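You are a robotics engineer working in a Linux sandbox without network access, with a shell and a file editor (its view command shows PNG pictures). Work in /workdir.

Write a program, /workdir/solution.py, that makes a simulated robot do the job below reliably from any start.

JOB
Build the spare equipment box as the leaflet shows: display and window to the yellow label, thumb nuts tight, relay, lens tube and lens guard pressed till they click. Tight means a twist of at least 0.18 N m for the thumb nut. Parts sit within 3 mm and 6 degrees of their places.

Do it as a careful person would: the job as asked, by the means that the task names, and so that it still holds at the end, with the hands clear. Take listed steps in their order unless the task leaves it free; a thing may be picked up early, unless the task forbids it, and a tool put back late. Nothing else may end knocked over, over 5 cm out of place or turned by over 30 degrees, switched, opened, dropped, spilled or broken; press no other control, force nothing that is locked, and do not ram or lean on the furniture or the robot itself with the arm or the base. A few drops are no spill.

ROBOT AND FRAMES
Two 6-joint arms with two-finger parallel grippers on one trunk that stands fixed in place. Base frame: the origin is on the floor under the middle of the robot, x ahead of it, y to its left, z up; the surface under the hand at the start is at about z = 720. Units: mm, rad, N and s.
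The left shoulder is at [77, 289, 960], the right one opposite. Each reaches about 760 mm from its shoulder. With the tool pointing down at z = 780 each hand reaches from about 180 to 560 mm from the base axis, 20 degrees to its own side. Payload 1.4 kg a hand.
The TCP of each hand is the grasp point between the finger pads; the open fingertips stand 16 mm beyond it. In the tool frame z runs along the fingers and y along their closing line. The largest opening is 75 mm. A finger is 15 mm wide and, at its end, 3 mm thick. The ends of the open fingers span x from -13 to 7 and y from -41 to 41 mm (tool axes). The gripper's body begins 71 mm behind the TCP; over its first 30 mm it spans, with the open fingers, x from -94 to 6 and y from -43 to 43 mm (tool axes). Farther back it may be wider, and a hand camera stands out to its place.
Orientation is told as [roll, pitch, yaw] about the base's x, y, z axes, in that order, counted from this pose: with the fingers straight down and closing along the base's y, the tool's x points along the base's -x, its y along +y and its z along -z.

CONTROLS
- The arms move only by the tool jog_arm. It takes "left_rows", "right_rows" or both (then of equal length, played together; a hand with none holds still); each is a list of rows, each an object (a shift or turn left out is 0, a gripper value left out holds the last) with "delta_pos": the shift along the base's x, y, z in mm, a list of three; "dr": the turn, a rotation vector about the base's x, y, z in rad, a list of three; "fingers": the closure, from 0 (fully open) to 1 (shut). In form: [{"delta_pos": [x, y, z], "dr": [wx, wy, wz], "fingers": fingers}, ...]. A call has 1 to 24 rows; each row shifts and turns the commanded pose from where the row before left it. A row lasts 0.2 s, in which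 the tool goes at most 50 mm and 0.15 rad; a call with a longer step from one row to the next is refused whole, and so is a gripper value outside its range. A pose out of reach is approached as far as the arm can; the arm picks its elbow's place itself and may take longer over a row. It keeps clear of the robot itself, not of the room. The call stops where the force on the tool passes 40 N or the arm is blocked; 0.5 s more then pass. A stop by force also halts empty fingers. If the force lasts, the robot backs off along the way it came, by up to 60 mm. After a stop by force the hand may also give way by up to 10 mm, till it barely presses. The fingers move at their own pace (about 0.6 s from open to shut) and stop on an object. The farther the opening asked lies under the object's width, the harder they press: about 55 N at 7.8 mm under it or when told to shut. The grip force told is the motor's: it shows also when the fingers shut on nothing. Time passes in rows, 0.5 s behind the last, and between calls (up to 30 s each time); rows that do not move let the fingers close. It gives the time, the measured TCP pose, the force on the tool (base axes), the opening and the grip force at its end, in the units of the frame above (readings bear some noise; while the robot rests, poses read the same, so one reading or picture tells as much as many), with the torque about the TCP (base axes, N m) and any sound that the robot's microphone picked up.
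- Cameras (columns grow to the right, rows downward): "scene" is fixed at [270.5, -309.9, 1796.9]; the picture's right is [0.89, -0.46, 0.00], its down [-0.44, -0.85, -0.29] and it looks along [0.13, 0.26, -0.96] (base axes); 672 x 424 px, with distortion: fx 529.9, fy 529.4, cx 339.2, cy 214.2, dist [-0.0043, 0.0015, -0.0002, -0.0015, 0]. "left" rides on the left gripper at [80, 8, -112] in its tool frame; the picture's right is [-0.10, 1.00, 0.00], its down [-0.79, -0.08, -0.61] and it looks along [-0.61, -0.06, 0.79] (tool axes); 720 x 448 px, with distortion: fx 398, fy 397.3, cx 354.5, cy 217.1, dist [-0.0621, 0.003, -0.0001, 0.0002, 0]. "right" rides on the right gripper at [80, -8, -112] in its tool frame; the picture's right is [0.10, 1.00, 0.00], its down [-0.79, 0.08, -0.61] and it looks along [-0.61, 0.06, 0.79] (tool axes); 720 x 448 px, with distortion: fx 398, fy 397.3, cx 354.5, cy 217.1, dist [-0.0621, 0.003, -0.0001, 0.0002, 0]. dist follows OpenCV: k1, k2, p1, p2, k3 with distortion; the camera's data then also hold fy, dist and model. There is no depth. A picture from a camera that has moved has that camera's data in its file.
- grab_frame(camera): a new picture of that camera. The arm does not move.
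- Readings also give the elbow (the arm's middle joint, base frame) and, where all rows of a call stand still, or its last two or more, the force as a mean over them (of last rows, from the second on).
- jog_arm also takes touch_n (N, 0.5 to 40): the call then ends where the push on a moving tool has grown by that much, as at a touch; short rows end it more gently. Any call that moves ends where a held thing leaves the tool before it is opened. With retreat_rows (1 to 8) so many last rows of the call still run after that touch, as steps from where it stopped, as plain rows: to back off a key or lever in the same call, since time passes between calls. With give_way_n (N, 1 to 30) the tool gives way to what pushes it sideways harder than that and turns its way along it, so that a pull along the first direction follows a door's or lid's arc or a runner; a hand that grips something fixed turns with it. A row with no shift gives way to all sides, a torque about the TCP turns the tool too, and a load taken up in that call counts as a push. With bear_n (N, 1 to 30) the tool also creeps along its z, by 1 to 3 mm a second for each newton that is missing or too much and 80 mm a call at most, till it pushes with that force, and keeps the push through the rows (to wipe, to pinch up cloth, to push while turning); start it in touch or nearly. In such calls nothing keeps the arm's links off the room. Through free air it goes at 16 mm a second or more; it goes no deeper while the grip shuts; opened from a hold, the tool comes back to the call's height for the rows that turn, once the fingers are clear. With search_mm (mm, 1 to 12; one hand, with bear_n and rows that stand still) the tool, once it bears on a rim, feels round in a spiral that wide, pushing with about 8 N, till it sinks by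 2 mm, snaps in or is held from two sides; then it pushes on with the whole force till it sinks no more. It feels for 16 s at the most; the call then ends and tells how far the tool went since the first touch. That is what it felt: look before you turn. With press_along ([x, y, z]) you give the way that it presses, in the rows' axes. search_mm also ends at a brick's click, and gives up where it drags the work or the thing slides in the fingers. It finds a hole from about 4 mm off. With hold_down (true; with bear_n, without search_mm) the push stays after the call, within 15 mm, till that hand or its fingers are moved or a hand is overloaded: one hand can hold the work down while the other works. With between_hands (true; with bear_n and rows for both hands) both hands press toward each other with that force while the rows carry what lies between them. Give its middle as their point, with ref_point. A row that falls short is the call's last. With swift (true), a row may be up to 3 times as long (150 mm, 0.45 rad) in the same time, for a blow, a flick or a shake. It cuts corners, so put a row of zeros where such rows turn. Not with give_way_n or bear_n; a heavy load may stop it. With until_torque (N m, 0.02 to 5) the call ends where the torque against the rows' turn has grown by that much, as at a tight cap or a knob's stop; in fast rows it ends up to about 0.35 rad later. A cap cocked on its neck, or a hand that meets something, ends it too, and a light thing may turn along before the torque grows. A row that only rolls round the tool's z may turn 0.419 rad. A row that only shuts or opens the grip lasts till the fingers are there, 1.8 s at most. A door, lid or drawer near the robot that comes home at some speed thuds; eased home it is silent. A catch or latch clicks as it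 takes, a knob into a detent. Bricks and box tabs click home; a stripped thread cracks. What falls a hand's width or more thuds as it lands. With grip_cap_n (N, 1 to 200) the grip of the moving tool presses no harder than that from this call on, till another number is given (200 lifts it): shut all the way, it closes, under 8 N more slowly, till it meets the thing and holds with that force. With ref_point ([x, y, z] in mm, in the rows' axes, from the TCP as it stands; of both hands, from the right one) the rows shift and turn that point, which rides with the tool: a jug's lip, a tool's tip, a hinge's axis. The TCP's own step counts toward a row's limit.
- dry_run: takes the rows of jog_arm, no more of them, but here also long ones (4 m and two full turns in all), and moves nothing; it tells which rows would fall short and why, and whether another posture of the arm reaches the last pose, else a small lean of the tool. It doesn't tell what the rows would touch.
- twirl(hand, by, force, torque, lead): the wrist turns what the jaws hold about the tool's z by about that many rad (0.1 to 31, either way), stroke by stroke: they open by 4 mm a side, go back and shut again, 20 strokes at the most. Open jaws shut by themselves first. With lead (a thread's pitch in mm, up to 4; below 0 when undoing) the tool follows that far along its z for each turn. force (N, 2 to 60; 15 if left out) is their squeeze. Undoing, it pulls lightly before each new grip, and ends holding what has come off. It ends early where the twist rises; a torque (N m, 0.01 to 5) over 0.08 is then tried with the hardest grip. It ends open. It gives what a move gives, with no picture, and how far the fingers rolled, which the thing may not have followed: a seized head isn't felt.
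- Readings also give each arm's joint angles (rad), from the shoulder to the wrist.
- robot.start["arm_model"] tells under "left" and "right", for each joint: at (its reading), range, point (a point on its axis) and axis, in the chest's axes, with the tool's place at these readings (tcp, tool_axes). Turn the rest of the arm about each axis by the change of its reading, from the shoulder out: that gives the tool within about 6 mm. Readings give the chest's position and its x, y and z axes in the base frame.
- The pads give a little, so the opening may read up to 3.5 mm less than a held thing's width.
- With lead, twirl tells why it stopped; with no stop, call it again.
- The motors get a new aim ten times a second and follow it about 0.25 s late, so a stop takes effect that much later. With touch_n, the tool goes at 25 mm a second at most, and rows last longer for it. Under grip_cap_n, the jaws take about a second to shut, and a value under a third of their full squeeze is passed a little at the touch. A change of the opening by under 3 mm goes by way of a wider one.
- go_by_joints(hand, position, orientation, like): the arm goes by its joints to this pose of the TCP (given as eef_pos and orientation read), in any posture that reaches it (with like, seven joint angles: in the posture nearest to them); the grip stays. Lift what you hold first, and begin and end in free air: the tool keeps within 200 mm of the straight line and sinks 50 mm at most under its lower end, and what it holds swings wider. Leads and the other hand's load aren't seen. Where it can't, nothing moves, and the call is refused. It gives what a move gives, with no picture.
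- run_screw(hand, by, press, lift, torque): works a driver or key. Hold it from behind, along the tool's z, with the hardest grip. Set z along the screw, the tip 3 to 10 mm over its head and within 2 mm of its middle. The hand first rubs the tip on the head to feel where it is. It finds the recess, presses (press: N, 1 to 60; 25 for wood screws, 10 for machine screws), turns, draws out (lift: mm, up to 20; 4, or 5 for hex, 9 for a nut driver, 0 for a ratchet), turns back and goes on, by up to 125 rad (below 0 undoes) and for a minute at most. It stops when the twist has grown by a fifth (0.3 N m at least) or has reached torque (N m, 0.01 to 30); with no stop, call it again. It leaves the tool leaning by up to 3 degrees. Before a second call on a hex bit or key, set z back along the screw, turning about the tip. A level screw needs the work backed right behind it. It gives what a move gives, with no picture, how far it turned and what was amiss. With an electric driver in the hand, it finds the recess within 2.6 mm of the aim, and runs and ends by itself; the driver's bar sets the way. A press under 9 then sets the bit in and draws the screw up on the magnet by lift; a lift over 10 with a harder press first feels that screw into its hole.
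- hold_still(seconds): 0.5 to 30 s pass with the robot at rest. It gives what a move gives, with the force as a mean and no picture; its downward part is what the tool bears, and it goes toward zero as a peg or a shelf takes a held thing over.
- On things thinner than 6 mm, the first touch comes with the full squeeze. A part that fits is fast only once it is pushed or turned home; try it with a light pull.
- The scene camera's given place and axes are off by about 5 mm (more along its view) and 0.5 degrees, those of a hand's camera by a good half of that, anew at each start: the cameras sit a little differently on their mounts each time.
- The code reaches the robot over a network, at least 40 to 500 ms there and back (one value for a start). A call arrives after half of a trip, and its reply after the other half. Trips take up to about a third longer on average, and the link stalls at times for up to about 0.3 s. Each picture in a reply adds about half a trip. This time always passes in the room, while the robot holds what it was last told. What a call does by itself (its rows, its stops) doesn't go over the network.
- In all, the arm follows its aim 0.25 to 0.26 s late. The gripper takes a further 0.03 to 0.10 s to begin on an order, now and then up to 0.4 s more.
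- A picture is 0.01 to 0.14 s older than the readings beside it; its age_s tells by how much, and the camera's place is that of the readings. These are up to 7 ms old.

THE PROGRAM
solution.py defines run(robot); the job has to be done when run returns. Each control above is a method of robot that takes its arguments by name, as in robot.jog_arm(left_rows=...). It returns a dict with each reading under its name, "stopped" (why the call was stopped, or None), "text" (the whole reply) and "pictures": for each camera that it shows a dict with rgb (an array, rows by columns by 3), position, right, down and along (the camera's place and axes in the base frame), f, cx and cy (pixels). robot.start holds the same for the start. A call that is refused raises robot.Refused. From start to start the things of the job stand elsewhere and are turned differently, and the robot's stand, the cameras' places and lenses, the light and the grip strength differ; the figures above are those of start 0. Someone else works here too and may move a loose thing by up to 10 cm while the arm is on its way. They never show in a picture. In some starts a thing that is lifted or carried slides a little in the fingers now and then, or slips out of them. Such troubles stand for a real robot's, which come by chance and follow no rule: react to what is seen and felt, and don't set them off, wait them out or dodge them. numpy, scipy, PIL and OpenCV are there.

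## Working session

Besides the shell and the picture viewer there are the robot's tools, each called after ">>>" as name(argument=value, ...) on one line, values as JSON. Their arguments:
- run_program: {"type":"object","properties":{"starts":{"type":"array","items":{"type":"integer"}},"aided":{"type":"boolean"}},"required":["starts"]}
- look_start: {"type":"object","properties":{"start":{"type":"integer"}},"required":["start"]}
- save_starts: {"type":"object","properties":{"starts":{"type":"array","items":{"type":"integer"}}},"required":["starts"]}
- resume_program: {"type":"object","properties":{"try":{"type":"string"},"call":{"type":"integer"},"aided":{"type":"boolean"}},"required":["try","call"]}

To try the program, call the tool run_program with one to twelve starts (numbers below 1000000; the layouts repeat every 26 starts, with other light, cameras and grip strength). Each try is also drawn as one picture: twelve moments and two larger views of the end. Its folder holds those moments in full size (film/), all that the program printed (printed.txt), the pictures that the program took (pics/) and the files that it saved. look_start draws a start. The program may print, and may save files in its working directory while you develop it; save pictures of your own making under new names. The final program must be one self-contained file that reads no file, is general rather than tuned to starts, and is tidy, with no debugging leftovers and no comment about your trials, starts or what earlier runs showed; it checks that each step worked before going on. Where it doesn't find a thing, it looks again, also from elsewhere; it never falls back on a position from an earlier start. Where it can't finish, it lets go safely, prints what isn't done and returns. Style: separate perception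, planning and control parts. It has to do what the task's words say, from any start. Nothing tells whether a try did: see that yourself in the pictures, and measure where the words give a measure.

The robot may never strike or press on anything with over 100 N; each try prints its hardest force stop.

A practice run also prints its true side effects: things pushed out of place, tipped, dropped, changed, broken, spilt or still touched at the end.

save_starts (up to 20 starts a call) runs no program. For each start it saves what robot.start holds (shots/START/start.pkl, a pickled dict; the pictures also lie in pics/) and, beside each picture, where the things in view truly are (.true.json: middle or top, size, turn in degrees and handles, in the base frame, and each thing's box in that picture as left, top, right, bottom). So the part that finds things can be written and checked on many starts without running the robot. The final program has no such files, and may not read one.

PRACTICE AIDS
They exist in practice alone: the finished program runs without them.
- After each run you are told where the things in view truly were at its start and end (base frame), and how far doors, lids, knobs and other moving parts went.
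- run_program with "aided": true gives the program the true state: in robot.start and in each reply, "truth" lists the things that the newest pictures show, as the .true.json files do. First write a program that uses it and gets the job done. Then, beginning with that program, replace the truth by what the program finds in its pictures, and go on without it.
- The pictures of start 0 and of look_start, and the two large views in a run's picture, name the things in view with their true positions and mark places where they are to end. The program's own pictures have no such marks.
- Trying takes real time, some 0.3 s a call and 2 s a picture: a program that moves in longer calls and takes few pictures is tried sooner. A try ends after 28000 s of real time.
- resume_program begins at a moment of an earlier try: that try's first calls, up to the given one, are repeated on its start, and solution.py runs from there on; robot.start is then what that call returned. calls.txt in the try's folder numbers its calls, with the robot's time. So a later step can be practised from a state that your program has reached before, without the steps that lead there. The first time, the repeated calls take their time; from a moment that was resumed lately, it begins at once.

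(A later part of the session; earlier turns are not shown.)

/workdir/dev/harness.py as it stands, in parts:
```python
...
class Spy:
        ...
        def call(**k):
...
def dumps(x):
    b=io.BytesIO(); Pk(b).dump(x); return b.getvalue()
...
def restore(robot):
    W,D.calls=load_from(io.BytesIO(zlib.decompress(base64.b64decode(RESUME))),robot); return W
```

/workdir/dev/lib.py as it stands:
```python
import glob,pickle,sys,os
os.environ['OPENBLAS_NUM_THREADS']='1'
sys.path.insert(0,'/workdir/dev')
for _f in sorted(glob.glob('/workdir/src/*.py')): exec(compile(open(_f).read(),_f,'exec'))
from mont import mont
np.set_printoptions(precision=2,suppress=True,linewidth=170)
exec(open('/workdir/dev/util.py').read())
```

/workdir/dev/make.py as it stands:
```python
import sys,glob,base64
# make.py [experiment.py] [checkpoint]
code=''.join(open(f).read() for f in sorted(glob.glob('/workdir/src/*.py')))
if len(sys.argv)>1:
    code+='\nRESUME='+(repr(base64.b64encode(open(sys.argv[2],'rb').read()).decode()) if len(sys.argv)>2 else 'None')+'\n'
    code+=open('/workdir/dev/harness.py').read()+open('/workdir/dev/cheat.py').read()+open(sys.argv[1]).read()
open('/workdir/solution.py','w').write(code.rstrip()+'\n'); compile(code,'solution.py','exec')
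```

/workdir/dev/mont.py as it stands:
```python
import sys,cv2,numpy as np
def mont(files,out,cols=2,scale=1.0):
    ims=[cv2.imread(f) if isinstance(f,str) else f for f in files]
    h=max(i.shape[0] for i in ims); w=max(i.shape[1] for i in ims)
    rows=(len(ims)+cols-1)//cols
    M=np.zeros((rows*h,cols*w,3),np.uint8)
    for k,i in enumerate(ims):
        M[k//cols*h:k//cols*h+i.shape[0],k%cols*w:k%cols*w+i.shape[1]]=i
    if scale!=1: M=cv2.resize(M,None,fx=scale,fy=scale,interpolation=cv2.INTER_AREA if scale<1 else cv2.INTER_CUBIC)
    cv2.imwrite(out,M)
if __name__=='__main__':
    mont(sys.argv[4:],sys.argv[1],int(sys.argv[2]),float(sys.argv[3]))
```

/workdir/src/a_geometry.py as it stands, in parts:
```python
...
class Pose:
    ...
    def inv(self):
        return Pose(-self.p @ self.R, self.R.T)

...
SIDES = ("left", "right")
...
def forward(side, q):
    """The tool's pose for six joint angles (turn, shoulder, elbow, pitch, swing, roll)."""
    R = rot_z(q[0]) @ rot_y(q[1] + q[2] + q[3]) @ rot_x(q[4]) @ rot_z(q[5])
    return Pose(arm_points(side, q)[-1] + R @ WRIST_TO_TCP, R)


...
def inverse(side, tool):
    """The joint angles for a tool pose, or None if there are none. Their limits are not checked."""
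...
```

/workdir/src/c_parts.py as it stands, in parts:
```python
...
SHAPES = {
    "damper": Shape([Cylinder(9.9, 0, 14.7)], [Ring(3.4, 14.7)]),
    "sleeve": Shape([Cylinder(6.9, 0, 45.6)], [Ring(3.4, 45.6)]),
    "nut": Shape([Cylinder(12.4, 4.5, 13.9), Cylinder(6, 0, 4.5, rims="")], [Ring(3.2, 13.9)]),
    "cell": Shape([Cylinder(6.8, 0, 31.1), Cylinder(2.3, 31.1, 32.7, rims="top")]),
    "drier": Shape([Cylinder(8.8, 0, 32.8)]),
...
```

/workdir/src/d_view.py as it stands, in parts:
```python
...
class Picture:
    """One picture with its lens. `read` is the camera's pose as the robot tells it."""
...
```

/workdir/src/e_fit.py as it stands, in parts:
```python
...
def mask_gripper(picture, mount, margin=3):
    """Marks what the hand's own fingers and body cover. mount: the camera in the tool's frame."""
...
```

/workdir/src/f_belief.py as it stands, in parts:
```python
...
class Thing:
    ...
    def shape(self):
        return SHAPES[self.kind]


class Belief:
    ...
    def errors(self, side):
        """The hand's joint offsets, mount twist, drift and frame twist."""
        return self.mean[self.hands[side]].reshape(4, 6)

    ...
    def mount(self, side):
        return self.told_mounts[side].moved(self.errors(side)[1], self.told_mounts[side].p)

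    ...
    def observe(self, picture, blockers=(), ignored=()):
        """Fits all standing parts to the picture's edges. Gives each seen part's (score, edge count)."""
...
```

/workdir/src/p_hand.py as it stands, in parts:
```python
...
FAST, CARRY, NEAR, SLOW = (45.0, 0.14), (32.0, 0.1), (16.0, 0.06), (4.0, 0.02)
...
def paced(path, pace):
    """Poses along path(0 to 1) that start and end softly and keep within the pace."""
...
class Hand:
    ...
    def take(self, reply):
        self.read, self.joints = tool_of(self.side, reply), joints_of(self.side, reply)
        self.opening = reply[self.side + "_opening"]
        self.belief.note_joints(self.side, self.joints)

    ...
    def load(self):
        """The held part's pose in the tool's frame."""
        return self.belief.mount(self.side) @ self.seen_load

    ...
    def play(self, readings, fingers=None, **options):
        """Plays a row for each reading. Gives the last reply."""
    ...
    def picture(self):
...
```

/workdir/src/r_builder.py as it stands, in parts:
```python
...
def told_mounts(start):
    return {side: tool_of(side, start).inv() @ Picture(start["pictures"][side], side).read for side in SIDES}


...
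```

```bash
cd /workdir; head -14 /tmp/top.log; tail -8 /tmp/top.log; tail -42 runs/015_start28/log.txt | cut -c1-260; echo; tail -12 runs/015_start51/log.txt | cut -c1-260;  echo; tail -32 runs/015_start34/log.txt | cut -c1-260
```

```text
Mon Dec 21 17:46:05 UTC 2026
  PID USER      PR  NI    VIRT    RES    SHR S  %CPU  %MEM     TIME+ COMMAND
 2964 root      20   0       0      0      0 I   4.8   0.0   0:05.88 kdamond.0
    1 root      10 -10   71208  15860   9996 S   0.0   0.4   0:42.99 process_a+
    2 root      20   0       0      0      0 S   0.0   0.0   0:00.00 kthreadd
    3 root      20   0       0      0      0 S   0.0   0.0   0:00.00 pool_work+
    4 root       0 -20       0      0      0 I   0.0   0.0   0:00.00 kworker/R+
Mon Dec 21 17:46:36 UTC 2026
  PID USER      PR  NI    VIRT    RES    SHR S  %CPU  %MEM     TIME+ COMMAND
 3535 agent     20   0  437656 117160  55176 S  23.8   2.9   0:01.50 python3.13
 3532 agent     20   0   19108  15472   8740 S   9.5   0.4   0:00.37 python3.13
    1 root      10 -10   71728  16412   9996 S   4.8   0.4   0:43.29 process_a+
 3521 agent     20   0   19168  15512   8756 S   4.8   0.4   0:00.36 python3.13
    2 root      20   0       0      0      0 S   0.0   0.0   0:00.00 kthreadd
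    5 root       0 -20       0      0      0 I   0.0   0.0   0:00.00 kworker/R+
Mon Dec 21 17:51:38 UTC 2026
  PID USER      PR  NI    VIRT    RES    SHR S  %CPU  %MEM     TIME+ COMMAND
 3611 agent     20   0    8484   5616   3364 R   4.9   0.1   0:00.01 top
    1 root      10 -10   69012  14336   9996 S   0.0   0.4   0:45.19 process_a+
    2 root      20   0       0      0      0 S   0.0   0.0   0:00.00 kthreadd
    3 root      20   0       0      0      0 S   0.0   0.0   0:00.00 pool_work+
    4 root       0 -20       0      0      0 I   0.0   0.0   0:00.00 kworker/R+
[131 242s]     ~ jog_a r 2 [-0.3  1.3 22.4]  at [446.3, 25.4, 784.8] F [1.1, 0.0, -1.8] op 12.2  
[131 242s]  put_down M(sleeve#13 G(right w14 t0 h83 o34 c0.2 at[452.   4. 758.] ) -> P([ 446. -272.  720.] y124) h4)
[132 248s]     ~ jog_a r 24 [   1.4 -293.5   -3.8]  at [449.6, -268.0, 784.4] F [-2.1, -0.5, 2.8] op 12.2  
[133 248s]   follow_load right pic
[133 248s]    -> Fit(P([ 447.2 -270.2  741.8] y125) 0.52 52)
[133 248s]     look nut#16:0.40/76[0.2 0. ] nut#17:0.71/71[0.2 0.1] hood#15:0.74/48[-0.3  0.3] gauge#6:0.67/111[ 0.7 -0.8] | low:  tool [ 448.9 -269.8  782.5]
[133 248s]     held P([ 447.5 -270.   742.4] y125) true [447.0, -270.0] [742.0, 788.0] yaw 121.0 tilt 1 [([597.0, -18.0], -145.0)]
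[134 250s]     ~ jog_a r 2 [ -0.6  -1.5 -17.2]  at [447.9, -270.7, 767.8] F [-0.5, 0.6, 1.4] op 12.2  
[135 251s]     ~ jog_a r 2 [ 0.1  0.3 -4.4]  at [447.8, -269.8, 762.6] F [-3.8, 0.2, 1.7] op 12.2  
[136 253s]     ~ jog_a r 2 [0. 0. 0.]  at [448.2, -269.6, 762.7] F [-0.2, 0.3, 0.6] op 24.4  
[137 254s]     ~ jog_a r 4 [-0.6  0.2 40.8]  at [447.8, -269.6, 801.7] F [1.3, 0.1, -0.8] op 24.4  
[138 254s]     look sleeve#13:0.56/97[-0.4 -0.7] nut#16:0.40/72[0.2 0. ] nut#17:0.72/70[0.1 0.1] hood#15:0.49/85[-0.3  0.3] | low:  tool [ 446.9 -272.   799.3]
[138 254s] pull bracket#0 Drag(P([596.7 -18.  720. ] y-145)->P([306.    3.9 720. ] y139) G(right w5 t20 h23 o25 c1.1 at[570. -85. 764.] ) ['damper#4', 'sleeve#13', 'drier#9', 'damper#2', 'nut#16'] c14.0)
[139 258s]    ~ jog_a r 10 [121.5 193.5  84.7]  at [569.7, -75.0, 885.0] F [-5.5, -2.3, -2.9] op 24.4  
[140 258s]    look bracket#0:0.72/311[-0.3  0.2] hood#15:0.78/48[-0.2  0.3] cell#8:0.80/51[-0.   0.2] sleeve#12:0.87/7[0.3 0.1] | low:  tool [567.9 -84.  871. ]
[141 261s]    ~ jog_a r 3 [  2.5   0.6 -28.7]  at [571.7, -76.5, 855.8] F [5.6, 1.1, 0.8] op 24.4  
[142 261s]    look bracket#0:0.72/298[-0.3  0.2] hood#15:0.69/42[-0.2  0.3] cell#8:0.80/52[-0.1  0.2] sleeve#14:0.74/57[0.2 0.1] | low:  tool [569.8 -84.6 841.8]
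[143 264s]    ~ jog_a r 7 [  0.4  -0.3 -78.4]  at [572.4, -75.6, 780.2] F [3.4, 1.4, 0.2] op 24.4  
[144 266s]    ~ jog_a r 2 [0. 0. 0.] {'grip_cap_n': np.int64(18)} at [572.8, -75.2, 779.8] F [3.4, 0.4, 0.8] op 5.5  
[145 272s]    ~ jog_a r 24 [-230.2   71.4   -1.4]  at [356.8, -4.7, 781.1] F [6.0, -3.6, -0.4] op 6.3  
[146 276s]    ~ jog_a r 12 [-117.2   35.9    0.1]  at [238.9, 34.5, 781.2] F [9.5, 1.0, -0.2] op 6.3  
[147 278s]    ~ jog_a r 6 [-14.9  -3.9  -4. ]  at [233.0, 34.9, 780.1] F [6.1, -3.3, 5.7] op 6.3  
[147 278s]  TROUBLE the right hand did not get to its place: out of reach
[147 278s] Traceback (most recent call last):
  File "solution.py", line 1993, in run
    W.draw_bracket(); checkpoint(W,'drawn')
    ~~~~~~~~~~~~~~^^
  File "solution.py", line 1747, in draw_bracket
    self.pull(bracket, drag)
    ~~~~~~~~~^^^^^^^^^^^^^^^
  File "solution.py", line 1912, in g
    r=f(self,*a,**k)
  File "solution.py", line 1757, in pull
    hand.nudge(drag.grips[-1].tool)
    ~~~~~~~~~~^^^^^^^^^^^^^^^^^^^^^
  File "solution.py", line 1597, in nudge
    self.glide(paced(functools.partial(between, self.command, goal), SLOW))
    ~~~~~~~~~~^^^^^^^^^^^^^^^^^^^^^^^^^^^^^^^^^^^^^^^^^^^^^^^^^^^^^^^^^^^^^
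  File "solution.py", line 1588, in glide
    raise Trouble(f"the {self.side} hand did not get to its place: {reply['stopped'] or 'out of reach'}")
<run_path>.Trouble: the right hand did not get to its place: out of reach


  File "solution.py", line 1912, in g
    r=f(self,*a,**k)
  File "solution.py", line 1757, in pull
    hand.nudge(drag.grips[-1].tool)
    ~~~~~~~~~~^^^^^^^^^^^^^^^^^^^^^
  File "solution.py", line 1597, in nudge
    self.glide(paced(functools.partial(between, self.command, goal), SLOW))
    ~~~~~~~~~~^^^^^^^^^^^^^^^^^^^^^^^^^^^^^^^^^^^^^^^^^^^^^^^^^^^^^^^^^^^^^
  File "solution.py", line 1588, in glide
    raise Trouble(f"the {self.side} hand did not get to its place: {reply['stopped'] or 'out of reach'}")
<run_path>.Trouble: the right hand did not get to its place: out of reach


[97 157s]     look sleeve#14:0.66/59[-0.3  0.4] sleeve#13:0.70/101[0.1 0.2] bracket#0:0.74/87[ 0.2 -0.2] damper#1:0.93/57[-0.   0.3] | low:  tool [450.2  45.5 768.1]
[98 159s]     ~ jog_a l 2 [ 0.   0.1 21.4]  at [449.8, 33.0, 792.4] F [0.0, -0.2, -1.3] op 11.9  
[98 159s]  put_down M(sleeve#14 G(left w14 t0 h-33 o34 c0.5 at[450.  46. 767.] ) -> P([326. 244. 720.] y-82) h-12)
[99 163s]     ~ jog_a l 17 [-121.8  207.3   -3.7]  at [328.6, 240.2, 791.2] F [-3.0, 1.1, 1.7] op 11.9  
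[100 163s]   follow_load left pic
[100 163s]    -> Fit(P([327.4 243.  741.2] y-82) 0.63 59)
[100 163s]     look sleeve#11:0.53/93[0.1 0.2] drier#9:0.77/16[0.1 0.1] sleeve#12:0.57/36[0.1 0. ] bracket#0:0.77/71[ 0.2 -0.2] | low:  tool [327.8 242.6 789.5]
[100 163s]     held P([327.2 242.3 741.6] y-82) true [327.0, 243.0] [741.0, 787.0] yaw -82.0 tilt 0 [([530.0, -42.0], -90.0)]
[101 164s]     ~ jog_a l 2 [ -0.1   1.  -17. ]  at [328.4, 241.7, 774.6] F [-1.5, -0.2, 2.0] op 11.9  
[102 165s]     ~ jog_a l 2 [ 0.1 -0.1 -4.5]  at [328.6, 241.1, 769.8] F [-0.6, -1.7, 2.0] op 11.9  
[103 166s]     ~ jog_a l 2 [0. 0. 0.]  at [328.7, 241.0, 769.4] F [-0.1, -0.1, 1.3] op 23.9  
[104 168s]     ~ jog_a l 3 [ 0.9 -0.3 30.6]  at [328.8, 240.5, 798.6] F [-2.1, 0.7, -0.3] op 23.9  
[105 168s]     look sleeve#14:0.76/97[0.7 0. ] sleeve#11:0.53/90[0.1 0.1] drier#9:0.60/65[0.1 0. ] sleeve#12:0.58/18[ 0. -0.] | low: plate#5:0.31/20 tool [328.  243.5 796.8]
[105 168s] pull bracket#0 Drag(P([530.1 -42.2 720. ] y-90)->P([305.5   0.2 720. ] y-44) G(left w5 t10 h-48 o25 c0.5 at[489.  17. 764.] ) ['sleeve#14', 'damper#2', 'sleeve#11'] c11.7)
[106 172s]    ~ jog_a l 15 [ 160.  -235.7   82.9]  at [489.4, 5.5, 881.6] F [-5.3, 3.9, -0.8] op 25.0  
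[107 172s]    look bracket#0:0.12/339[ 0.2 -0.2] damper#1:0.16/52[-0.   0.3] damper#3:0.11/49[0.6 0.2] cell#8:0.11/47[-0.2 -0.3] | low: damper#2:0.20/44 damper#4:0.10/47 plate#5:0.33/29 hood#15:0.15/32 nut#16:0.35/25 nut#18:0.18/35 tool [488.4  16.2 871.6]
[107 172s]  TROUBLE the bracket is not where it was
[107 172s] Traceback (most recent call last):
  File "solution.py", line 1993, in run
    W.draw_bracket(); checkpoint(W,'drawn')
    ~~~~~~~~~~~~~~^^
  File "solution.py", line 1747, in draw_bracket
    self.pull(bracket, drag)
    ~~~~~~~~~^^^^^^^^^^^^^^^
  File "solution.py", line 1912, in g
    r=f(self,*a,**k)
  File "solution.py", line 1750, in pull
    hand = self.reach_for(bracket, drag.grips[0])
  File "solution.py", line 1688, in reach_for
    raise Trouble(f"the {thing.kind} is not where it was")
<run_path>.Trouble: the bracket is not where it was
```

```bash
cd /workdir; grep -n -A16 "pull bracket" runs/015_start51/log.txt | cut -c1-300; ls runs/015_start34/ov | tail -5; python - <<'E'
import cv2,numpy as np
a=cv2.imread('runs/015_start34/ov/0105.jpg'); b=cv2.imread('runs/015_start34/ov/0107.jpg')
cv2.imwrite('view/a.png',np.hstack([a,b]))
E
```

```text
99:[102 189s] pull bracket#0 Drag(P([518.6  12.1 720. ] y91)->P([ 402.6 -121.1  720. ] y22) G(right w5 t20 h27 o25 c1.0 at[558. -46. 764.] ) ['gauge#6', 'sleeve#13', 'nut#16'] c25.0)
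100-[103 194s]    ~ jog_a r 14 [ 66.6 307.  110.5]  at [548.4, -48.2, 878.3] F [-9.5, -4.4, -0.7] op 25.0  
101-[104 194s]    look bracket#0:0.78/247[-0.2  0.1] drier#9:0.75/42[0.5 0. ] hood#15:0.62/31[ 0.3 -0.1] damper#3:0.87/41[ 0.  -0.1] | low:  tool [547.9 -50.7 875.6]
102-[105 196s]    ~ jog_a r 3 [  9.8   5.5 -30.7]  at [558.1, -42.8, 847.8] F [5.5, 2.3, 0.1] op 25.0  
103-[106 196s]    look bracket#0:0.79/222[-0.2  0.2] drier#9:0.76/47[0.4 0. ] hood#15:0.68/30[ 0.4 -0.1] damper#3:0.93/48[ 0.  -0.1] | low:  tool [558.3 -46.9 844.8]
104-[107 199s]    ~ jog_a r 7 [ -0.4   2.1 -78.6]  at [558.6, -41.7, 769.1] F [-7.2, -3.6, 1.3] op 25.0  
105-[108 202s]    ~ jog_a r 2 [0. 0. 0.] {'grip_cap_n': np.int64(18)} at [558.9, -41.9, 768.3] F [5.1, 1.9, 1.2] op 5.4  
106-[109 207s]    ~ jog_a r 24 [-194.3 -137.9   -2.4]  at [379.7, -166.6, 769.0] F [7.8, 3.9, -1.5] op 6.1  
107-[110 210s]    ~ jog_a r 8 [-15.9 -12.7  -3.9]  at [374.5, -171.8, 767.9] F [3.3, 5.3, 2.7] op 6.0  
108-[110 210s]  TROUBLE the right hand did not get to its place: out of reach
109-[110 210s] Traceback (most recent call last):
110-  File "solution.py", line 1993, in run
111-    W.draw_bracket(); checkpoint(W,'drawn')
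112-    ~~~~~~~~~~~~~~^^
113-  File "solution.py", line 1747, in draw_bracket
114-    self.pull(bracket, drag)
115-    ~~~~~~~~~^^^^^^^^^^^^^^^
0095.jpg
0097.jpg
0100.jpg
0105.jpg
0107.jpg
```

View /workdir/view/a.png

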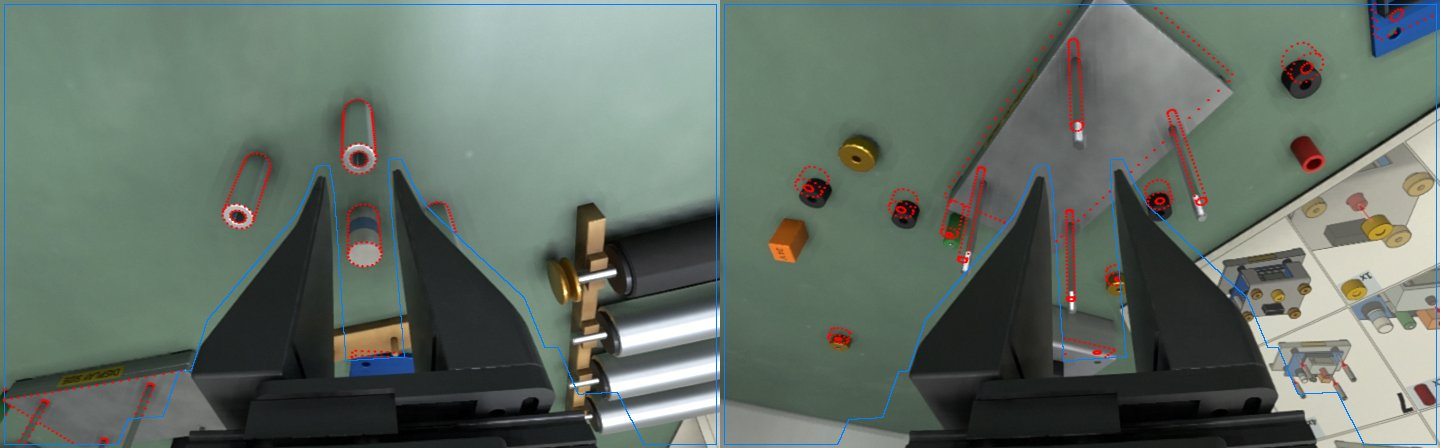

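```bash
cd /workdir; cat >> dev/util.py <<'E'
def load_looks(run):
    out=[]; f=open(f'/workdir/runs/{run}/looks.pkl','rb')
    while True:
        u=pickle.Unpickler(f); u.persistent_load=lambda n: None if n=='robot' else SHAPES[n[6:]] if n.startswith('shape:') else globals()[n]
        try: out.append(u.load())
        except EOFError: return out
def look_pic(l):
    P=Picture.__new__(Picture); P.camera,P.opening,P.joints=l['side'],l['opening'],l['joints']; P.rgb=cv2.imdecode(l['rgb'],1)
    P.focal,P.centre,P.dist=l['lens']; P.read,P.pose,P.tool,P.maps,P.table=l['read'],l['pose'],l['tool'],None,l['table']
    P.free=np.ones(P.rgb.shape[:2],np.uint8); mask_gripper(P,l['mount']); return P
def load_ck(path):
    import zlib,io
    u=pickle.Unpickler(io.BytesIO(zlib.decompress(open(path,'rb').read()))); u.persistent_load=lambda n: None if n=='robot' else SHAPES[n[6:]] if n.startswith('shape:') else globals()[n]
    return u.load()[0]
E
cat > dev/t11.py <<'E'
exec(open('/workdir/dev/lib.py').read())
for run in sys.argv[1:]:
    W=load_ck(glob.glob(f'runs/{run}/ck/*survey.z')[0]); B=W.belief; cov0=B.cov.copy(); mean0=B.mean.copy()
    print(run,[np.degrees(B.errors(s)[0]).round(1) for s in SIDES])
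    for l in load_looks(run):
        P=look_pic(l); B.mean=l['mean'].copy(); B.mean[:48]=mean0[:48]; B.cov=np.eye(len(cov0))*1e-10
        for t,(k,w,p) in zip(B.things,l['things']): t.where=w; t.z=p.p[2]; B.cov[t.slot,t.slot]=np.diag([.3,.3,.003])**2
        B.errors(P.camera)[2]=0
        d=np.arange(48)[B.hands[P.camera]][12:18]; B.cov[d,d]=np.radians([.3,.3,.3,1,1,1])**2
        sc=B.observe(P); n=sum(v[1] for v in sc.values())
        print(l['call'],P.camera[0],'q',np.degrees(P.joints).round(),'pitch',round(np.degrees(P.joints[1:4].sum())),'drift',np.degrees(B.errors(P.camera)[2]).round(2),'s %.2f n %d'%(sum(v[0]*v[1] for v in sc.values())/max(n,1),n), l['held'] and l['held'][0] or '')
E
python dev/t11.py 015_start34 015_start28
```

```text
015_start34 [array([ 0.6, -0.2,  0.1,  2.9,  2.4, -0.2]), array([-0.8, -0.1, -0.1, -2.2, -2.5,  0.8])]
57 r q [35. 51. 75. 55.  2. -1.] pitch 182 drift [ 0.02 -0.18  0.15 -0.13 -0.05 -0.03] s 0.79 n 549 
59 r q [35. 54. 78. 50.  2. -1.] pitch 181 drift [ 0.   -0.11  0.11 -0.13 -0.06 -0.03] s 0.84 n 335 
61 r q [35. 56. 78. 48.  2. -1.] pitch 181 drift [-0.02 -0.12  0.09 -0.04 -0.09 -0.1 ] s 0.79 n 236 
63 r q [35. 56. 78. 47.  2. -1.] pitch 181 drift [-0.03 -0.19  0.15 -0.12 -0.07 -0.08] s 0.80 n 263 
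66 r q [ 18.  41. 101.  39.   2.  -1.] pitch 181 drift [-0.09 -0.26  0.25 -0.23 -0.07 -0.09] s 0.86 n 328 damper
71 r q [ 18.  41. 101.  40.   2.  -1.] pitch 181 drift [-0.04 -0.24  0.29 -0.31 -0.05 -0.05] s 0.84 n 456 
75 l q [-42.  52.  65.  59.  -2.  -1.] pitch 176 drift [-0.11 -0.1   0.14 -0.12 -0.04 -0.02] s 0.77 n 508 
77 l q [-42.  54.  68.  54.  -2.  -1.] pitch 176 drift [-0.08 -0.14  0.14 -0.13 -0.03  0.03] s 0.78 n 393 
79 l q [-42.  57.  70.  50.  -2.  -1.] pitch 176 drift [-0.12 -0.12  0.15 -0.19  0.01  0.07] s 0.77 n 331 
81 l q [-42.  57.  70.  49.  -2.  -1.] pitch 176 drift [-0.06 -0.1   0.14 -0.14 -0.    0.04] s 0.76 n 300 
84 l q [-25.  28. 117.  31.  -2.  -1.] pitch 176 drift [-0.09 -0.22  0.15 -0.15 -0.01  0.  ] s 0.78 n 319 sleeve
89 l q [-24.  26. 116.  34.  -2.  -1.] pitch 176 drift [-0.08 -0.14  0.13 -0.2  -0.04 -0.02] s 0.77 n 485 
91 l q [-35.  59.  51.  65.  -2.  -1.] pitch 176 drift [ 0.05 -0.15  0.21 -0.06 -0.1  -0.05] s 0.81 n 712 
93 l q [-35.  61.  54.  61.  -2.  -1.] pitch 176 drift [ 0.11 -0.23  0.3  -0.14 -0.08 -0.07] s 0.81 n 589 
95 l q [-35.  63.  56.  58.  -2.  -1.] pitch 176 drift [ 0.13 -0.24  0.37 -0.26 -0.05 -0.01] s 0.82 n 523 
97 l q [-35.  63.  56.  58.  -2.  -1.] pitch 176 drift [ 0.11 -0.18  0.33 -0.27 -0.07 -0.04] s 0.80 n 516 
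100 l q [-14.  22. 125.  30.  -2.  -1.] pitch 176 drift [-0.13 -0.24  0.22 -0.29 -0.06  0.04] s 0.64 n 225 sleeve
105 l q [-14.  21. 124.  32.  -2.  -1.] pitch 176 drift [-0.   -0.19  0.25 -0.36 -0.07 -0.02] s 0.65 n 388 
107 l q [-36.  64.  28.  74.   0.  13.] pitch 166 drift [ 0.06  0.17  0.47  0.94  0.02 -0.04] s 0.67 n 667 
015_start28 [array([-0.8,  0. ,  0.1, -4.8, -3.8,  1.5]), array([ 0.4, -0.3,  0.2,  4.4,  1.1,  1.1])]
56 r q [ 39.  31. 110.  33.  -1.   1.] pitch 174 drift [-0.   -0.17  0.19 -0.21 -0.03 -0.08] s 0.74 n 407 
58 r q [ 39.  36. 111.  27.  -1.   1.] pitch 174 drift [ 0.05 -0.26  0.21 -0.22 -0.01 -0.08] s 0.73 n 287 
60 r q [ 39.  38. 112.  25.  -1.   1.] pitch 174 drift [-0.02 -0.14  0.22 -0.42  0.03 -0.1 ] s 0.72 n 189 
62 r q [ 39.  38. 112.  25.  -1.   1.] pitch 174 drift [-0.02 -0.17  0.22 -0.32 -0.01 -0.06] s 0.73 n 183 
65 r q [ 39.  25. 129.  21.  -1.   2.] pitch 175 drift [ 0.07 -0.11  0.    0.15 -0.04 -0.  ] s 0.73 n 95 damper
70 r q [ 38.  24. 128.  22.  -1.   1.] pitch 174 drift [-0.18 -0.22  0.2  -0.1  -0.06 -0.01] s 0.73 n 200 
72 r q [51. 47. 81. 45. -1.  1.] pitch 174 drift [-0.11 -0.15  0.16 -0.16 -0.02 -0.1 ] s 0.74 n 350 
74 r q [51. 50. 83. 41. -1.  1.] pitch 174 drift [-0.05 -0.17  0.17 -0.14 -0.02 -0.12] s 0.71 n 335 
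76 r q [51. 52. 83. 39. -1.  1.] pitch 174 drift [ 0.02 -0.16  0.19 -0.22  0.02 -0.07] s 0.71 n 303 
78 r q [51. 52. 83. 39. -1.  1.] pitch 174 drift [ 0.01 -0.17  0.24 -0.23  0.02 -0.06] s 0.66 n 264 
81 r q [ 23.  29. 121.  23.  -1.   0.] pitch 174 drift [ 0.05 -0.23  0.23 -0.25  0.05 -0.06] s 0.75 n 269 damper
86 r q [ 23.  28. 121.  25.  -1.   0.] pitch 174 drift [-0.11 -0.26  0.38 -0.43  0.03 -0.04] s 0.75 n 365 
90 l q [-34.  55.  64.  65.   4.  -0.] pitch 184 drift [ 0.02 -0.09  0.01 -0.05 -0.15 -0.  ] s 0.79 n 549 
92 l q [-34.  58.  66.  60.   4.  -0.] pitch 184 drift [-0.02 -0.12  0.06 -0.12 -0.12  0.02] s 0.79 n 468 
94 l q [-34.  60.  67.  57.   4.  -0.] pitch 184 drift [-0.15 -0.12  0.1  -0.14 -0.13 -0.05] s 0.76 n 403 
96 l q [-34.  60.  67.  57.   4.  -0.] pitch 184 drift [-0.1  -0.15  0.14 -0.19 -0.14  0.01] s 0.75 n 369 
99 l q [-22.  47.  89.  49.   4.  -0.] pitch 184 drift [-0.11 -0.12  0.16 -0.27 -0.11  0.02] s 0.77 n 636 drier
104 l q [-22.  45.  88.  51.   4.  -0.] pitch 184 drift [ 0.06 -0.1   0.19 -0.33 -0.11  0.  ] s 0.78 n 765 
108 r q [39. 57. 63. 54. -1. 14.] pitch 174 drift [-0.01 -0.25  0.35 -0.19 -0.1  -0.16] s 0.70 n 435 
110 r q [39. 59. 66. 49. -1. 14.] pitch 174 drift [-0.13 -0.17  0.13  0.02  0.   -0.09] s 0.71 n 368 
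112 r q [40. 61. 66. 47. -1. 14.] pitch 174 drift [-0.22 -0.16  0.07  0.14  0.05 -0.04] s 0.71 n 338 
114 r q [40. 61. 66. 47. -1. 14.] pitch 174 drift [-0.21 -0.18  0.16  0.03 -0.01 -0.09] s 0.73 n 278 
117 r q [ 13.  37. 107.  30.  -1.  -0.] pitch 174 drift [ 0.08 -0.24  0.12 -0.14  0.02 -0.06] s 0.71 n 361 nut
122 r q [ 13.  36. 107.  31.  -1.  -0.] pitch 175 drift [-0.14 -0.18  0.19 -0.23 -0.05 -0.07] s 0.68 n 431 
124 r q [ 42.  65.  40.  69.  -2. -41.] pitch 174 drift [-0.13 -0.45  0.37  0.53  0.07  0.06] s 0.74 n 429 
126 r q [ 43.  66.  44.  63.  -2. -41.] pitch 174 drift [-0.19 -0.33  0.25  0.43  0.08 -0.18] s 0.67 n 419 
128 r q [ 43.  68.  48.  58.  -2. -41.] pitch 174 drift [-0.19 -0.42  0.65 -0.16 -0.16  0.  ] s 0.64 n 312 
130 r q [ 43.  68.  48.  58.  -1. -41.] pitch 174 drift [-0.17 -0.41  0.33  0.28  0.01  0.09] s 0.67 n 279 
133 r q [ 5. 41. 94. 39. -1. -1.] pitch 174 drift [-0.01 -0.13 -0.1   0.11 -0.09 -0.19] s 0.69 n 432 sleeve
138 r q [ 4. 39. 93. 42. -1. -1.] pitch 174 drift [-0.05 -0.1   0.07 -0.05 -0.   -0.03] s 0.64 n 600 
140 r q [24. 56. 44. 53. -1.  0.] pitch 154 drift [-0.01 -0.38  0.71  0.04 -0.06 -0.02] s 0.73 n 764 
142 r q [23. 57. 50. 47. -1. -0.] pitch 154 drift [ 0.1  -0.31  0.64 -0.1  -0.03 -0.05] s 0.73 n 713 
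```

```bash
cd /workdir; cat > dev/t12.py <<'E'
exec(open('/workdir/dev/lib.py').read())
for run in sys.argv[1:]:
    W=load_ck(glob.glob(f'runs/{run}/ck/*survey.z')[0]); B=W.belief
    for l in load_looks(run):
        tool=l['read']@B.told_mounts[l['side']].inv(); q=inverse(l['side'],tool)
        print(l['call'],l['side'][0],np.degrees(l['joints']).round(),np.degrees(q-l['joints']).round(2))
E
python dev/t12.py 015_start34 015_start28 | awk 'NR>12' ; tail -3 runs/015_start34/calls.txt | cut -c1-600; ls runs/015_start34/pics | tail -4; cat runs/015_start34/pics/$(ls runs/015_start34/pics | grep json | tail -1)
```

```text
91 l [-35.  59.  51.  65.  -2.  -1.] [ 0.1   0.07 -0.01  0.03 -0.05  0.06]
93 l [-35.  61.  54.  61.  -2.  -1.] [ 0.11  0.07 -0.07  0.07  0.03  0.06]
95 l [-35.  63.  56.  58.  -2.  -1.] [ 0.13 -0.   -0.13  0.03  0.03  0.11]
97 l [-35.  63.  56.  58.  -2.  -1.] [ 0.14  0.06 -0.09  0.04  0.05  0.13]
100 l [-14.  22. 125.  30.  -2.  -1.] [ 0.07  0.23 -0.12 -0.04 -0.06 -0.  ]
105 l [-14.  21. 124.  32.  -2.  -1.] [ 0.19  0.08 -0.06 -0.   -0.06  0.07]
107 l [-36.  64.  28.  74.   0.  13.] [ 0.22  0.67 -1.29  0.66  0.01  0.12]
56 r [ 39.  31. 110.  33.  -1.   1.] [-0.01 -0.    0.09  0.04 -0.01 -0.05]
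58 r [ 39.  36. 111.  27.  -1.   1.] [ 0.01  0.06  0.01  0.02 -0.04 -0.03]
60 r [ 39.  38. 112.  25.  -1.   1.] [-0.01 -0.05  0.11  0.07 -0.05  0.  ]
62 r [ 39.  38. 112.  25.  -1.   1.] [-0.01 -0.04  0.07 -0.02 -0.07  0.01]
65 r [ 39.  25. 129.  21.  -1.   2.] [-0.01 -0.08  0.05 -0.02 -0.02 -0.08]
70 r [ 38.  24. 128.  22.  -1.   1.] [-0.01  0.03 -0.01 -0.03 -0.01 -0.06]
72 r [51. 47. 81. 45. -1.  1.] [ 0.03 -0.07  0.06  0.06 -0.   -0.01]
74 r [51. 50. 83. 41. -1.  1.] [ 0.09  0.03  0.09 -0.04 -0.02 -0.03]
76 r [51. 52. 83. 39. -1.  1.] [ 0.05 -0.    0.1  -0.06 -0.02  0.01]
78 r [51. 52. 83. 39. -1.  1.] [ 0.04 -0.07  0.09  0.01  0.01 -0.  ]
81 r [ 23.  29. 121.  23.  -1.   0.] [ 0.05 -0.15  0.1   0.07  0.05 -0.03]
86 r [ 23.  28. 121.  25.  -1.   0.] [ 0.03  0.06 -0.   -0.02 -0.05 -0.01]
90 l [-34.  55.  64.  65.   4.  -0.] [-0.07  0.11 -0.2   0.09  0.03 -0.18]
92 l [-34.  58.  66.  60.   4.  -0.] [-0.15  0.05 -0.11  0.09  0.02 -0.16]
94 l [-34.  60.  67.  57.   4.  -0.] [-0.05  0.26 -0.24  0.06  0.01 -0.09]
96 l [-34.  60.  67.  57.   4.  -0.] [-0.08  0.11 -0.14  0.06  0.02 -0.1 ]
99 l [-22.  47.  89.  49.   4.  -0.] [-0.08 -0.08  0.13 -0.04  0.07 -0.15]
104 l [-22.  45.  88.  51.   4.  -0.] [-0.07 -0.01 -0.09  0.09  0.06 -0.1 ]
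108 r [39. 57. 63. 54. -1. 14.] [-0.05 -0.07  0.06 -0.03  0.   -0.04]
110 r [39. 59. 66. 49. -1. 14.] [ 0.05  0.05  0.03  0.03 -0.   -0.04]
112 r [40. 61. 66. 47. -1. 14.] [ 0.04  0.01  0.02  0.03  0.   -0.02]
114 r [40. 61. 66. 47. -1. 14.] [-0.03 -0.01  0.02 -0.08 -0.   -0.04]
117 r [ 13.  37. 107.  30.  -1.  -0.] [ 0.01 -0.03  0.05  0.07 -0.06 -0.01]
122 r [ 13.  36. 107.  31.  -1.  -0.] [-0.    0.04 -0.11 -0.04  0.01  0.01]
124 r [ 42.  65.  40.  69.  -2. -41.] [ 0.03 -0.24  0.52 -0.15 -0.06 -0.1 ]
126 r [ 43.  66.  44.  63.  -2. -41.] [-0.01 -0.27  0.51 -0.2  -0.02 -0.13]
128 r [ 43.  68.  48.  58.  -2. -41.] [ 0.   -0.21  0.69 -0.22  0.   -0.08]
130 r [ 43.  68.  48.  58.  -1. -41.] [ 0.03 -0.28  0.49 -0.18 -0.05 -0.1 ]
133 r [ 5. 41. 94. 39. -1. -1.] [-0.05  0.09 -0.07  0.01  0.01  0.02]
138 r [ 4. 39. 93. 42. -1. -1.] [ 0.05  0.02  0.02 -0.05  0.04 -0.01]
140 r [24. 56. 44. 53. -1.  0.] [-0.03 -0.08  0.05 -0.07 -0.02 -0.09]
142 r [23. 57. 50. 47. -1. -0.] [ 0.05 -0.16  0.3  -0.34 -0.08 -0.  ]
105 168.2 s grab_frame
106 172.1 s jog_arm
107 172.2 s grab_frame
127_left.json
127_left.png
130_left.json
130_left.png
{"position": [424.9, 85.1, 972.2], "right": [0.8061, 0.5874, 0.072], "down": [0.3267, -0.5432, 0.7735], "along": [0.4934, -0.5999, -0.6298], "f": 398.0, "cx": 354.5, "cy": 217.1, "fy": 397.3, "dist": [-0.0621, 0.003, -0.0001, 0.0002, 0], "model": "radial", "age_s": 0.048}
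```

```bash
cd /workdir; cat > dev/e2.py <<'E'
def run(robot):
    robot=Spy(robot); W=restore(robot); h=W.hands['left']; h.take(robot.start); h.command=h.read; out=[]
    def shot(tag):
        P=h.picture(); out.append(dict(tag=tag,side='left',rgb=cv2.imencode('.png',P.rgb)[1],lens=(P.focal,P.centre,P.dist),read=P.read,pose=P.pose,tool=P.tool,joints=P.joints,opening=P.opening,mount=W.belief.mount('left'),table=None))
    q0=h.joints.copy(); shot('same'); h.call('hold_still',hand='left',seconds=2) if False else robot.hold_still(seconds=2); shot('same2')
    def go(q,tag,pace=NEAR):
        a=inverse('left',h.command); h.play(paced(lambda s: forward('left',a+s*(np.radians(q)-a)),pace)); shot(tag)
    base=np.degrees(q0)
    for d in (-3,-6,-12,-20,-12,-6,0,4,8,0): go(base+[0,0,0,d,0,0],f'j4 {d}')
    for e in (10,20,35,20,0): go(base+[0,-e*.45,e,-e*.55,0,0],f'elbow {e}')
    for d in (0,5,10,15,20,10,0): go(base+[0,-35*.45,35,-35*.55+d,0,0],f'bent j4 {d}')
    go([-14,21,124,32,-2,-1],'home',FAST); go(base,'again',FAST)
    open('exp.pkl','wb').write(dumps(out))
E
python dev/make.py dev/e2.py runs/015_start34/ck/*survey.z
```

```text
(no output)
```

>>> resume_program(try="015_start34", call=107)

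```text
start 34: the program ran to its end; ended at 212 s after 51 calls; force stops 0; side effects: none; picture: runs/016_start34/film.png
truly, at the start (base frame, mm): stud bracket middle [530.0, -42.0, 771.0], turned -90.0 degrees; damper middle [619.0, 88.0, 727.0], turned 91.0 degrees; spacer sleeve middle [395.0, 16.0, 743.0], turned 44.0 degrees; damper middle [392.0, -69.0, 727.0], turned -102.0 degrees; spacer sleeve middle [400.0, 270.0, 743.0], turned -139.0 degrees; damper middle [626.0, -51.0, 727.0], turned 18.0 degrees; spacer sleeve middle [468.0, 144.0, 743.0], turned 178.0 degrees; damper middle [455.0, -182.0, 727.0], turned 33.0 degrees; spacer sleeve middle [449.0, 46.0, 743.0], turned -103.0 degrees; carrier plate middle [603.0, 202.0, 727.0], turned -22.0 degrees; spare gauge middle [272.0, -303.0, 741.0], turned -82.0 degrees; backup cell middle [496.0, -167.0, 737.0], turned -57.0 degrees; drier cartridge middle [390.0, 228.0, 737.0], turned -18.0 degrees; hood middle [664.0, -298.0, 755.0], turned 7.0 degrees; thumb nut middle [674.0, -159.0, 727.0], turned 109.0 degrees; thumb nut middle [301.0, -380.0, 727.0], turned 97.0 degrees
truly, at the end (base frame, mm): stud bracket middle [530.0, -42.0, 771.0], turned -90.0 degrees; damper middle [619.0, 88.0, 727.0], turned 91.0 degrees; spacer sleeve middle [338.0, 184.0, 743.0], turned 61.0 degrees; damper middle [386.0, -200.0, 727.0], turned -121.0 degrees; spacer sleeve middle [400.0, 270.0, 743.0], turned -139.0 degrees; damper middle [626.0, -51.0, 727.0], turned 18.0 degrees; spacer sleeve middle [468.0, 144.0, 743.0], turned 178.0 degrees; damper middle [455.0, -182.0, 727.0], turned 33.0 degrees; spacer sleeve middle [326.0, 244.0, 743.0], turned -82.0 degrees; carrier plate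 middle [603.0, 202.0, 727.0], turned -22.0 degrees; spare gauge middle [272.0, -303.0, 741.0], turned -82.0 degrees; backup cell middle [496.0, -167.0, 737.0], turned -57.0 degrees; drier cartridge middle [390.0, 228.0, 737.0], turned -18.0 degrees; hood middle [664.0, -298.0, 755.0], turned 7.0 degrees; thumb nut middle [674.0, -159.0, 727.0], turned 109.0 degrees; thumb nut middle [301.0, -380.0, 727.0], turned 97.0 degrees
```

```bash
cd /workdir; cat > dev/t13.py <<'E'
exec(open('/workdir/dev/lib.py').read())
W=load_ck(glob.glob(f'runs/015_start34/ck/*survey.z')[0]); B=W.belief; cov0=B.cov.copy(); mean0=B.mean.copy(); last=load_looks('015_start34')[-2]
u=pickle.Unpickler(open('runs/016_start34/exp.pkl','rb')); u.persistent_load=lambda n: globals()[n]
for l in u.load():
        P=look_pic(l); B.mean=last['mean'].copy(); B.mean[:48]=mean0[:48]; B.cov=np.eye(len(cov0))*1e-10
        for t,(k,w,p) in zip(B.things,last['things']): t.where=w; t.z=p.p[2]; B.cov[t.slot,t.slot]=np.diag([.3,.3,.003])**2
        B.errors(P.camera)[2]=0
        d=np.arange(48)[B.hands[P.camera]][12:18]; B.cov[d,d]=np.radians([.3,.3,.3,1,1,1])**2
        sc=B.observe(P); n=sum(v[1] for v in sc.values()); e=np.degrees(B.errors(P.camera)[2])
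        print('%-12s'%l['tag'],'q',np.degrees(P.joints).round(),'pitch',round(np.degrees(P.joints[1:4].sum())),'drift',e.round(2),'sum %.2f s %.2f n %d'%(e[1:4].sum(),sum(v[0]*v[1] for v in sc.values())/max(n,1),n))
E
python dev/t13.py
```

```text
same         q [-35.  65.  28.  75.   1.  14.] pitch 167 drift [-0.06 -0.05  0.22  0.62 -0.15 -0.1 ] sum 0.79 s 0.68 n 662
same2        q [-35.  65.  28.  75.   1.  14.] pitch 167 drift [ 0.06 -0.1   0.32  0.57 -0.02  0.07] sum 0.79 s 0.66 n 667
j4 -3        q [-35.  64.  28.  71.   1.  14.] pitch 163 drift [ 0.01 -0.16  0.43  0.42 -0.02  0.01] sum 0.68 s 0.67 n 686
j4 -6        q [-35.  65.  27.  69.   1.  14.] pitch 160 drift [-0.06 -0.14  0.19  0.77 -0.22 -0.05] sum 0.83 s 0.61 n 622
j4 -12       q [-35.  64.  28.  63.   1.  14.] pitch 155 drift [-0.09 -0.22  0.23  0.65 -0.34  0.06] sum 0.66 s 0.67 n 526
j4 -20       q [-35.  64.  28.  54.   1.  14.] pitch 146 drift [ 0.15 -0.24  0.27  0.34  0.22  0.18] sum 0.37 s 0.67 n 524
j4 -12       q [-36.  65.  27.  63.   1.  14.] pitch 154 drift [ 0.09 -0.29  0.27  0.6  -0.02  0.2 ] sum 0.57 s 0.67 n 531
j4 -6        q [-35.  63.  29.  67.   1.  14.] pitch 160 drift [ 0.02 -0.26  0.47  0.33  0.02  0.09] sum 0.54 s 0.68 n 614
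j4 0         q [-35.  64.  28.  74.   1.  14.] pitch 166 drift [ 0.03 -0.12  0.32  0.47  0.04  0.08] sum 0.67 s 0.67 n 678
j4 4         q [-35.  64.  27.  79.   1.  14.] pitch 170 drift [-0.17 -0.11  0.15  0.71 -0.13 -0.13] sum 0.75 s 0.71 n 633
j4 8         q [-36.  65.  25.  79.   1.  14.] pitch 170 drift [-0.05 -0.1   0.13  0.34 -0.16 -0.13] sum 0.37 s 0.68 n 641
j4 0         q [-36.  66.  25.  76.   1.  14.] pitch 166 drift [-0.03 -0.02  0.18  0.89 -0.11 -0.05] sum 1.05 s 0.65 n 664
elbow 10     q [-36.  61.  36.  70.   1.  14.] pitch 167 drift [ 0.03 -1.34 -0.56 -1.12 -0.03  0.02] sum -3.01 s 0.73 n 695
elbow 20     q [-35.  56.  47.  64.   1.  14.] pitch 166 drift [-0.04 -0.06  0.17 -0.01 -0.03  0.  ] sum 0.10 s 0.75 n 630
elbow 35     q [-35.  49.  62.  56.   1.  14.] pitch 167 drift [-0.08  0.05  0.06 -0.02 -0.03 -0.  ] sum 0.09 s 0.78 n 549
elbow 20     q [-36.  55.  48.  63.   1.  14.] pitch 166 drift [ 0.04 -0.13  0.07  0.09 -0.02  0.06] sum 0.03 s 0.76 n 642
elbow 0      q [-35.  65.  26.  74.   1.  14.] pitch 165 drift [-0.01  0.09  0.27  3.44 -0.02  0.03] sum 3.81 s 0.35 n 638
bent j4 0    q [-36.  49.  62.  55.   1.  14.] pitch 166 drift [-0.11 -0.37 -0.51 -0.6  -0.1  -0.02] sum -1.48 s 0.76 n 621
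bent j4 5    q [-36.  48.  63.  60.   1.  14.] pitch 171 drift [-0.07 -0.01  0.13 -0.08 -0.04 -0.04] sum 0.04 s 0.82 n 514
bent j4 10   q [-35.  48.  63.  65.   1.  14.] pitch 177 drift [-0.23 -0.03  0.01 -0.01 -0.1  -0.1 ] sum -0.03 s 0.79 n 503
bent j4 15   q [-36.  48.  63.  70.   0.  14.] pitch 181 drift [-0.1   0.03  0.04 -0.25 -0.05 -0.06] sum -0.18 s 0.81 n 514
bent j4 20   q [-36.  48.  62.  76.   1.  14.] pitch 186 drift [-0.11 -0.02  0.02 -0.28 -0.05 -0.08] sum -0.27 s 0.82 n 503
bent j4 10   q [-35.  48.  63.  65.   0.  14.] pitch 176 drift [-0.16 -0.02  0.03 -0.01 -0.1  -0.1 ] sum 0.01 s 0.79 n 500
bent j4 0    q [-36.  48.  63.  56.   0.  14.] pitch 167 drift [-0.01 -0.08  0.09  0.02 -0.02  0.02] sum 0.02 s 0.78 n 561
home         q [-14.  20. 124.  32.  -2.  -1.] pitch 176 drift [-0.11 -0.01  0.1  -0.32  0.    0.16] sum -0.23 s 0.65 n 398
again        q [-35.  63.  30.  73.   0.  13.] pitch 166 drift [ 0.11  0.07  0.5   0.59 -0.    0.07] sum 1.17 s 0.71 n 665
```

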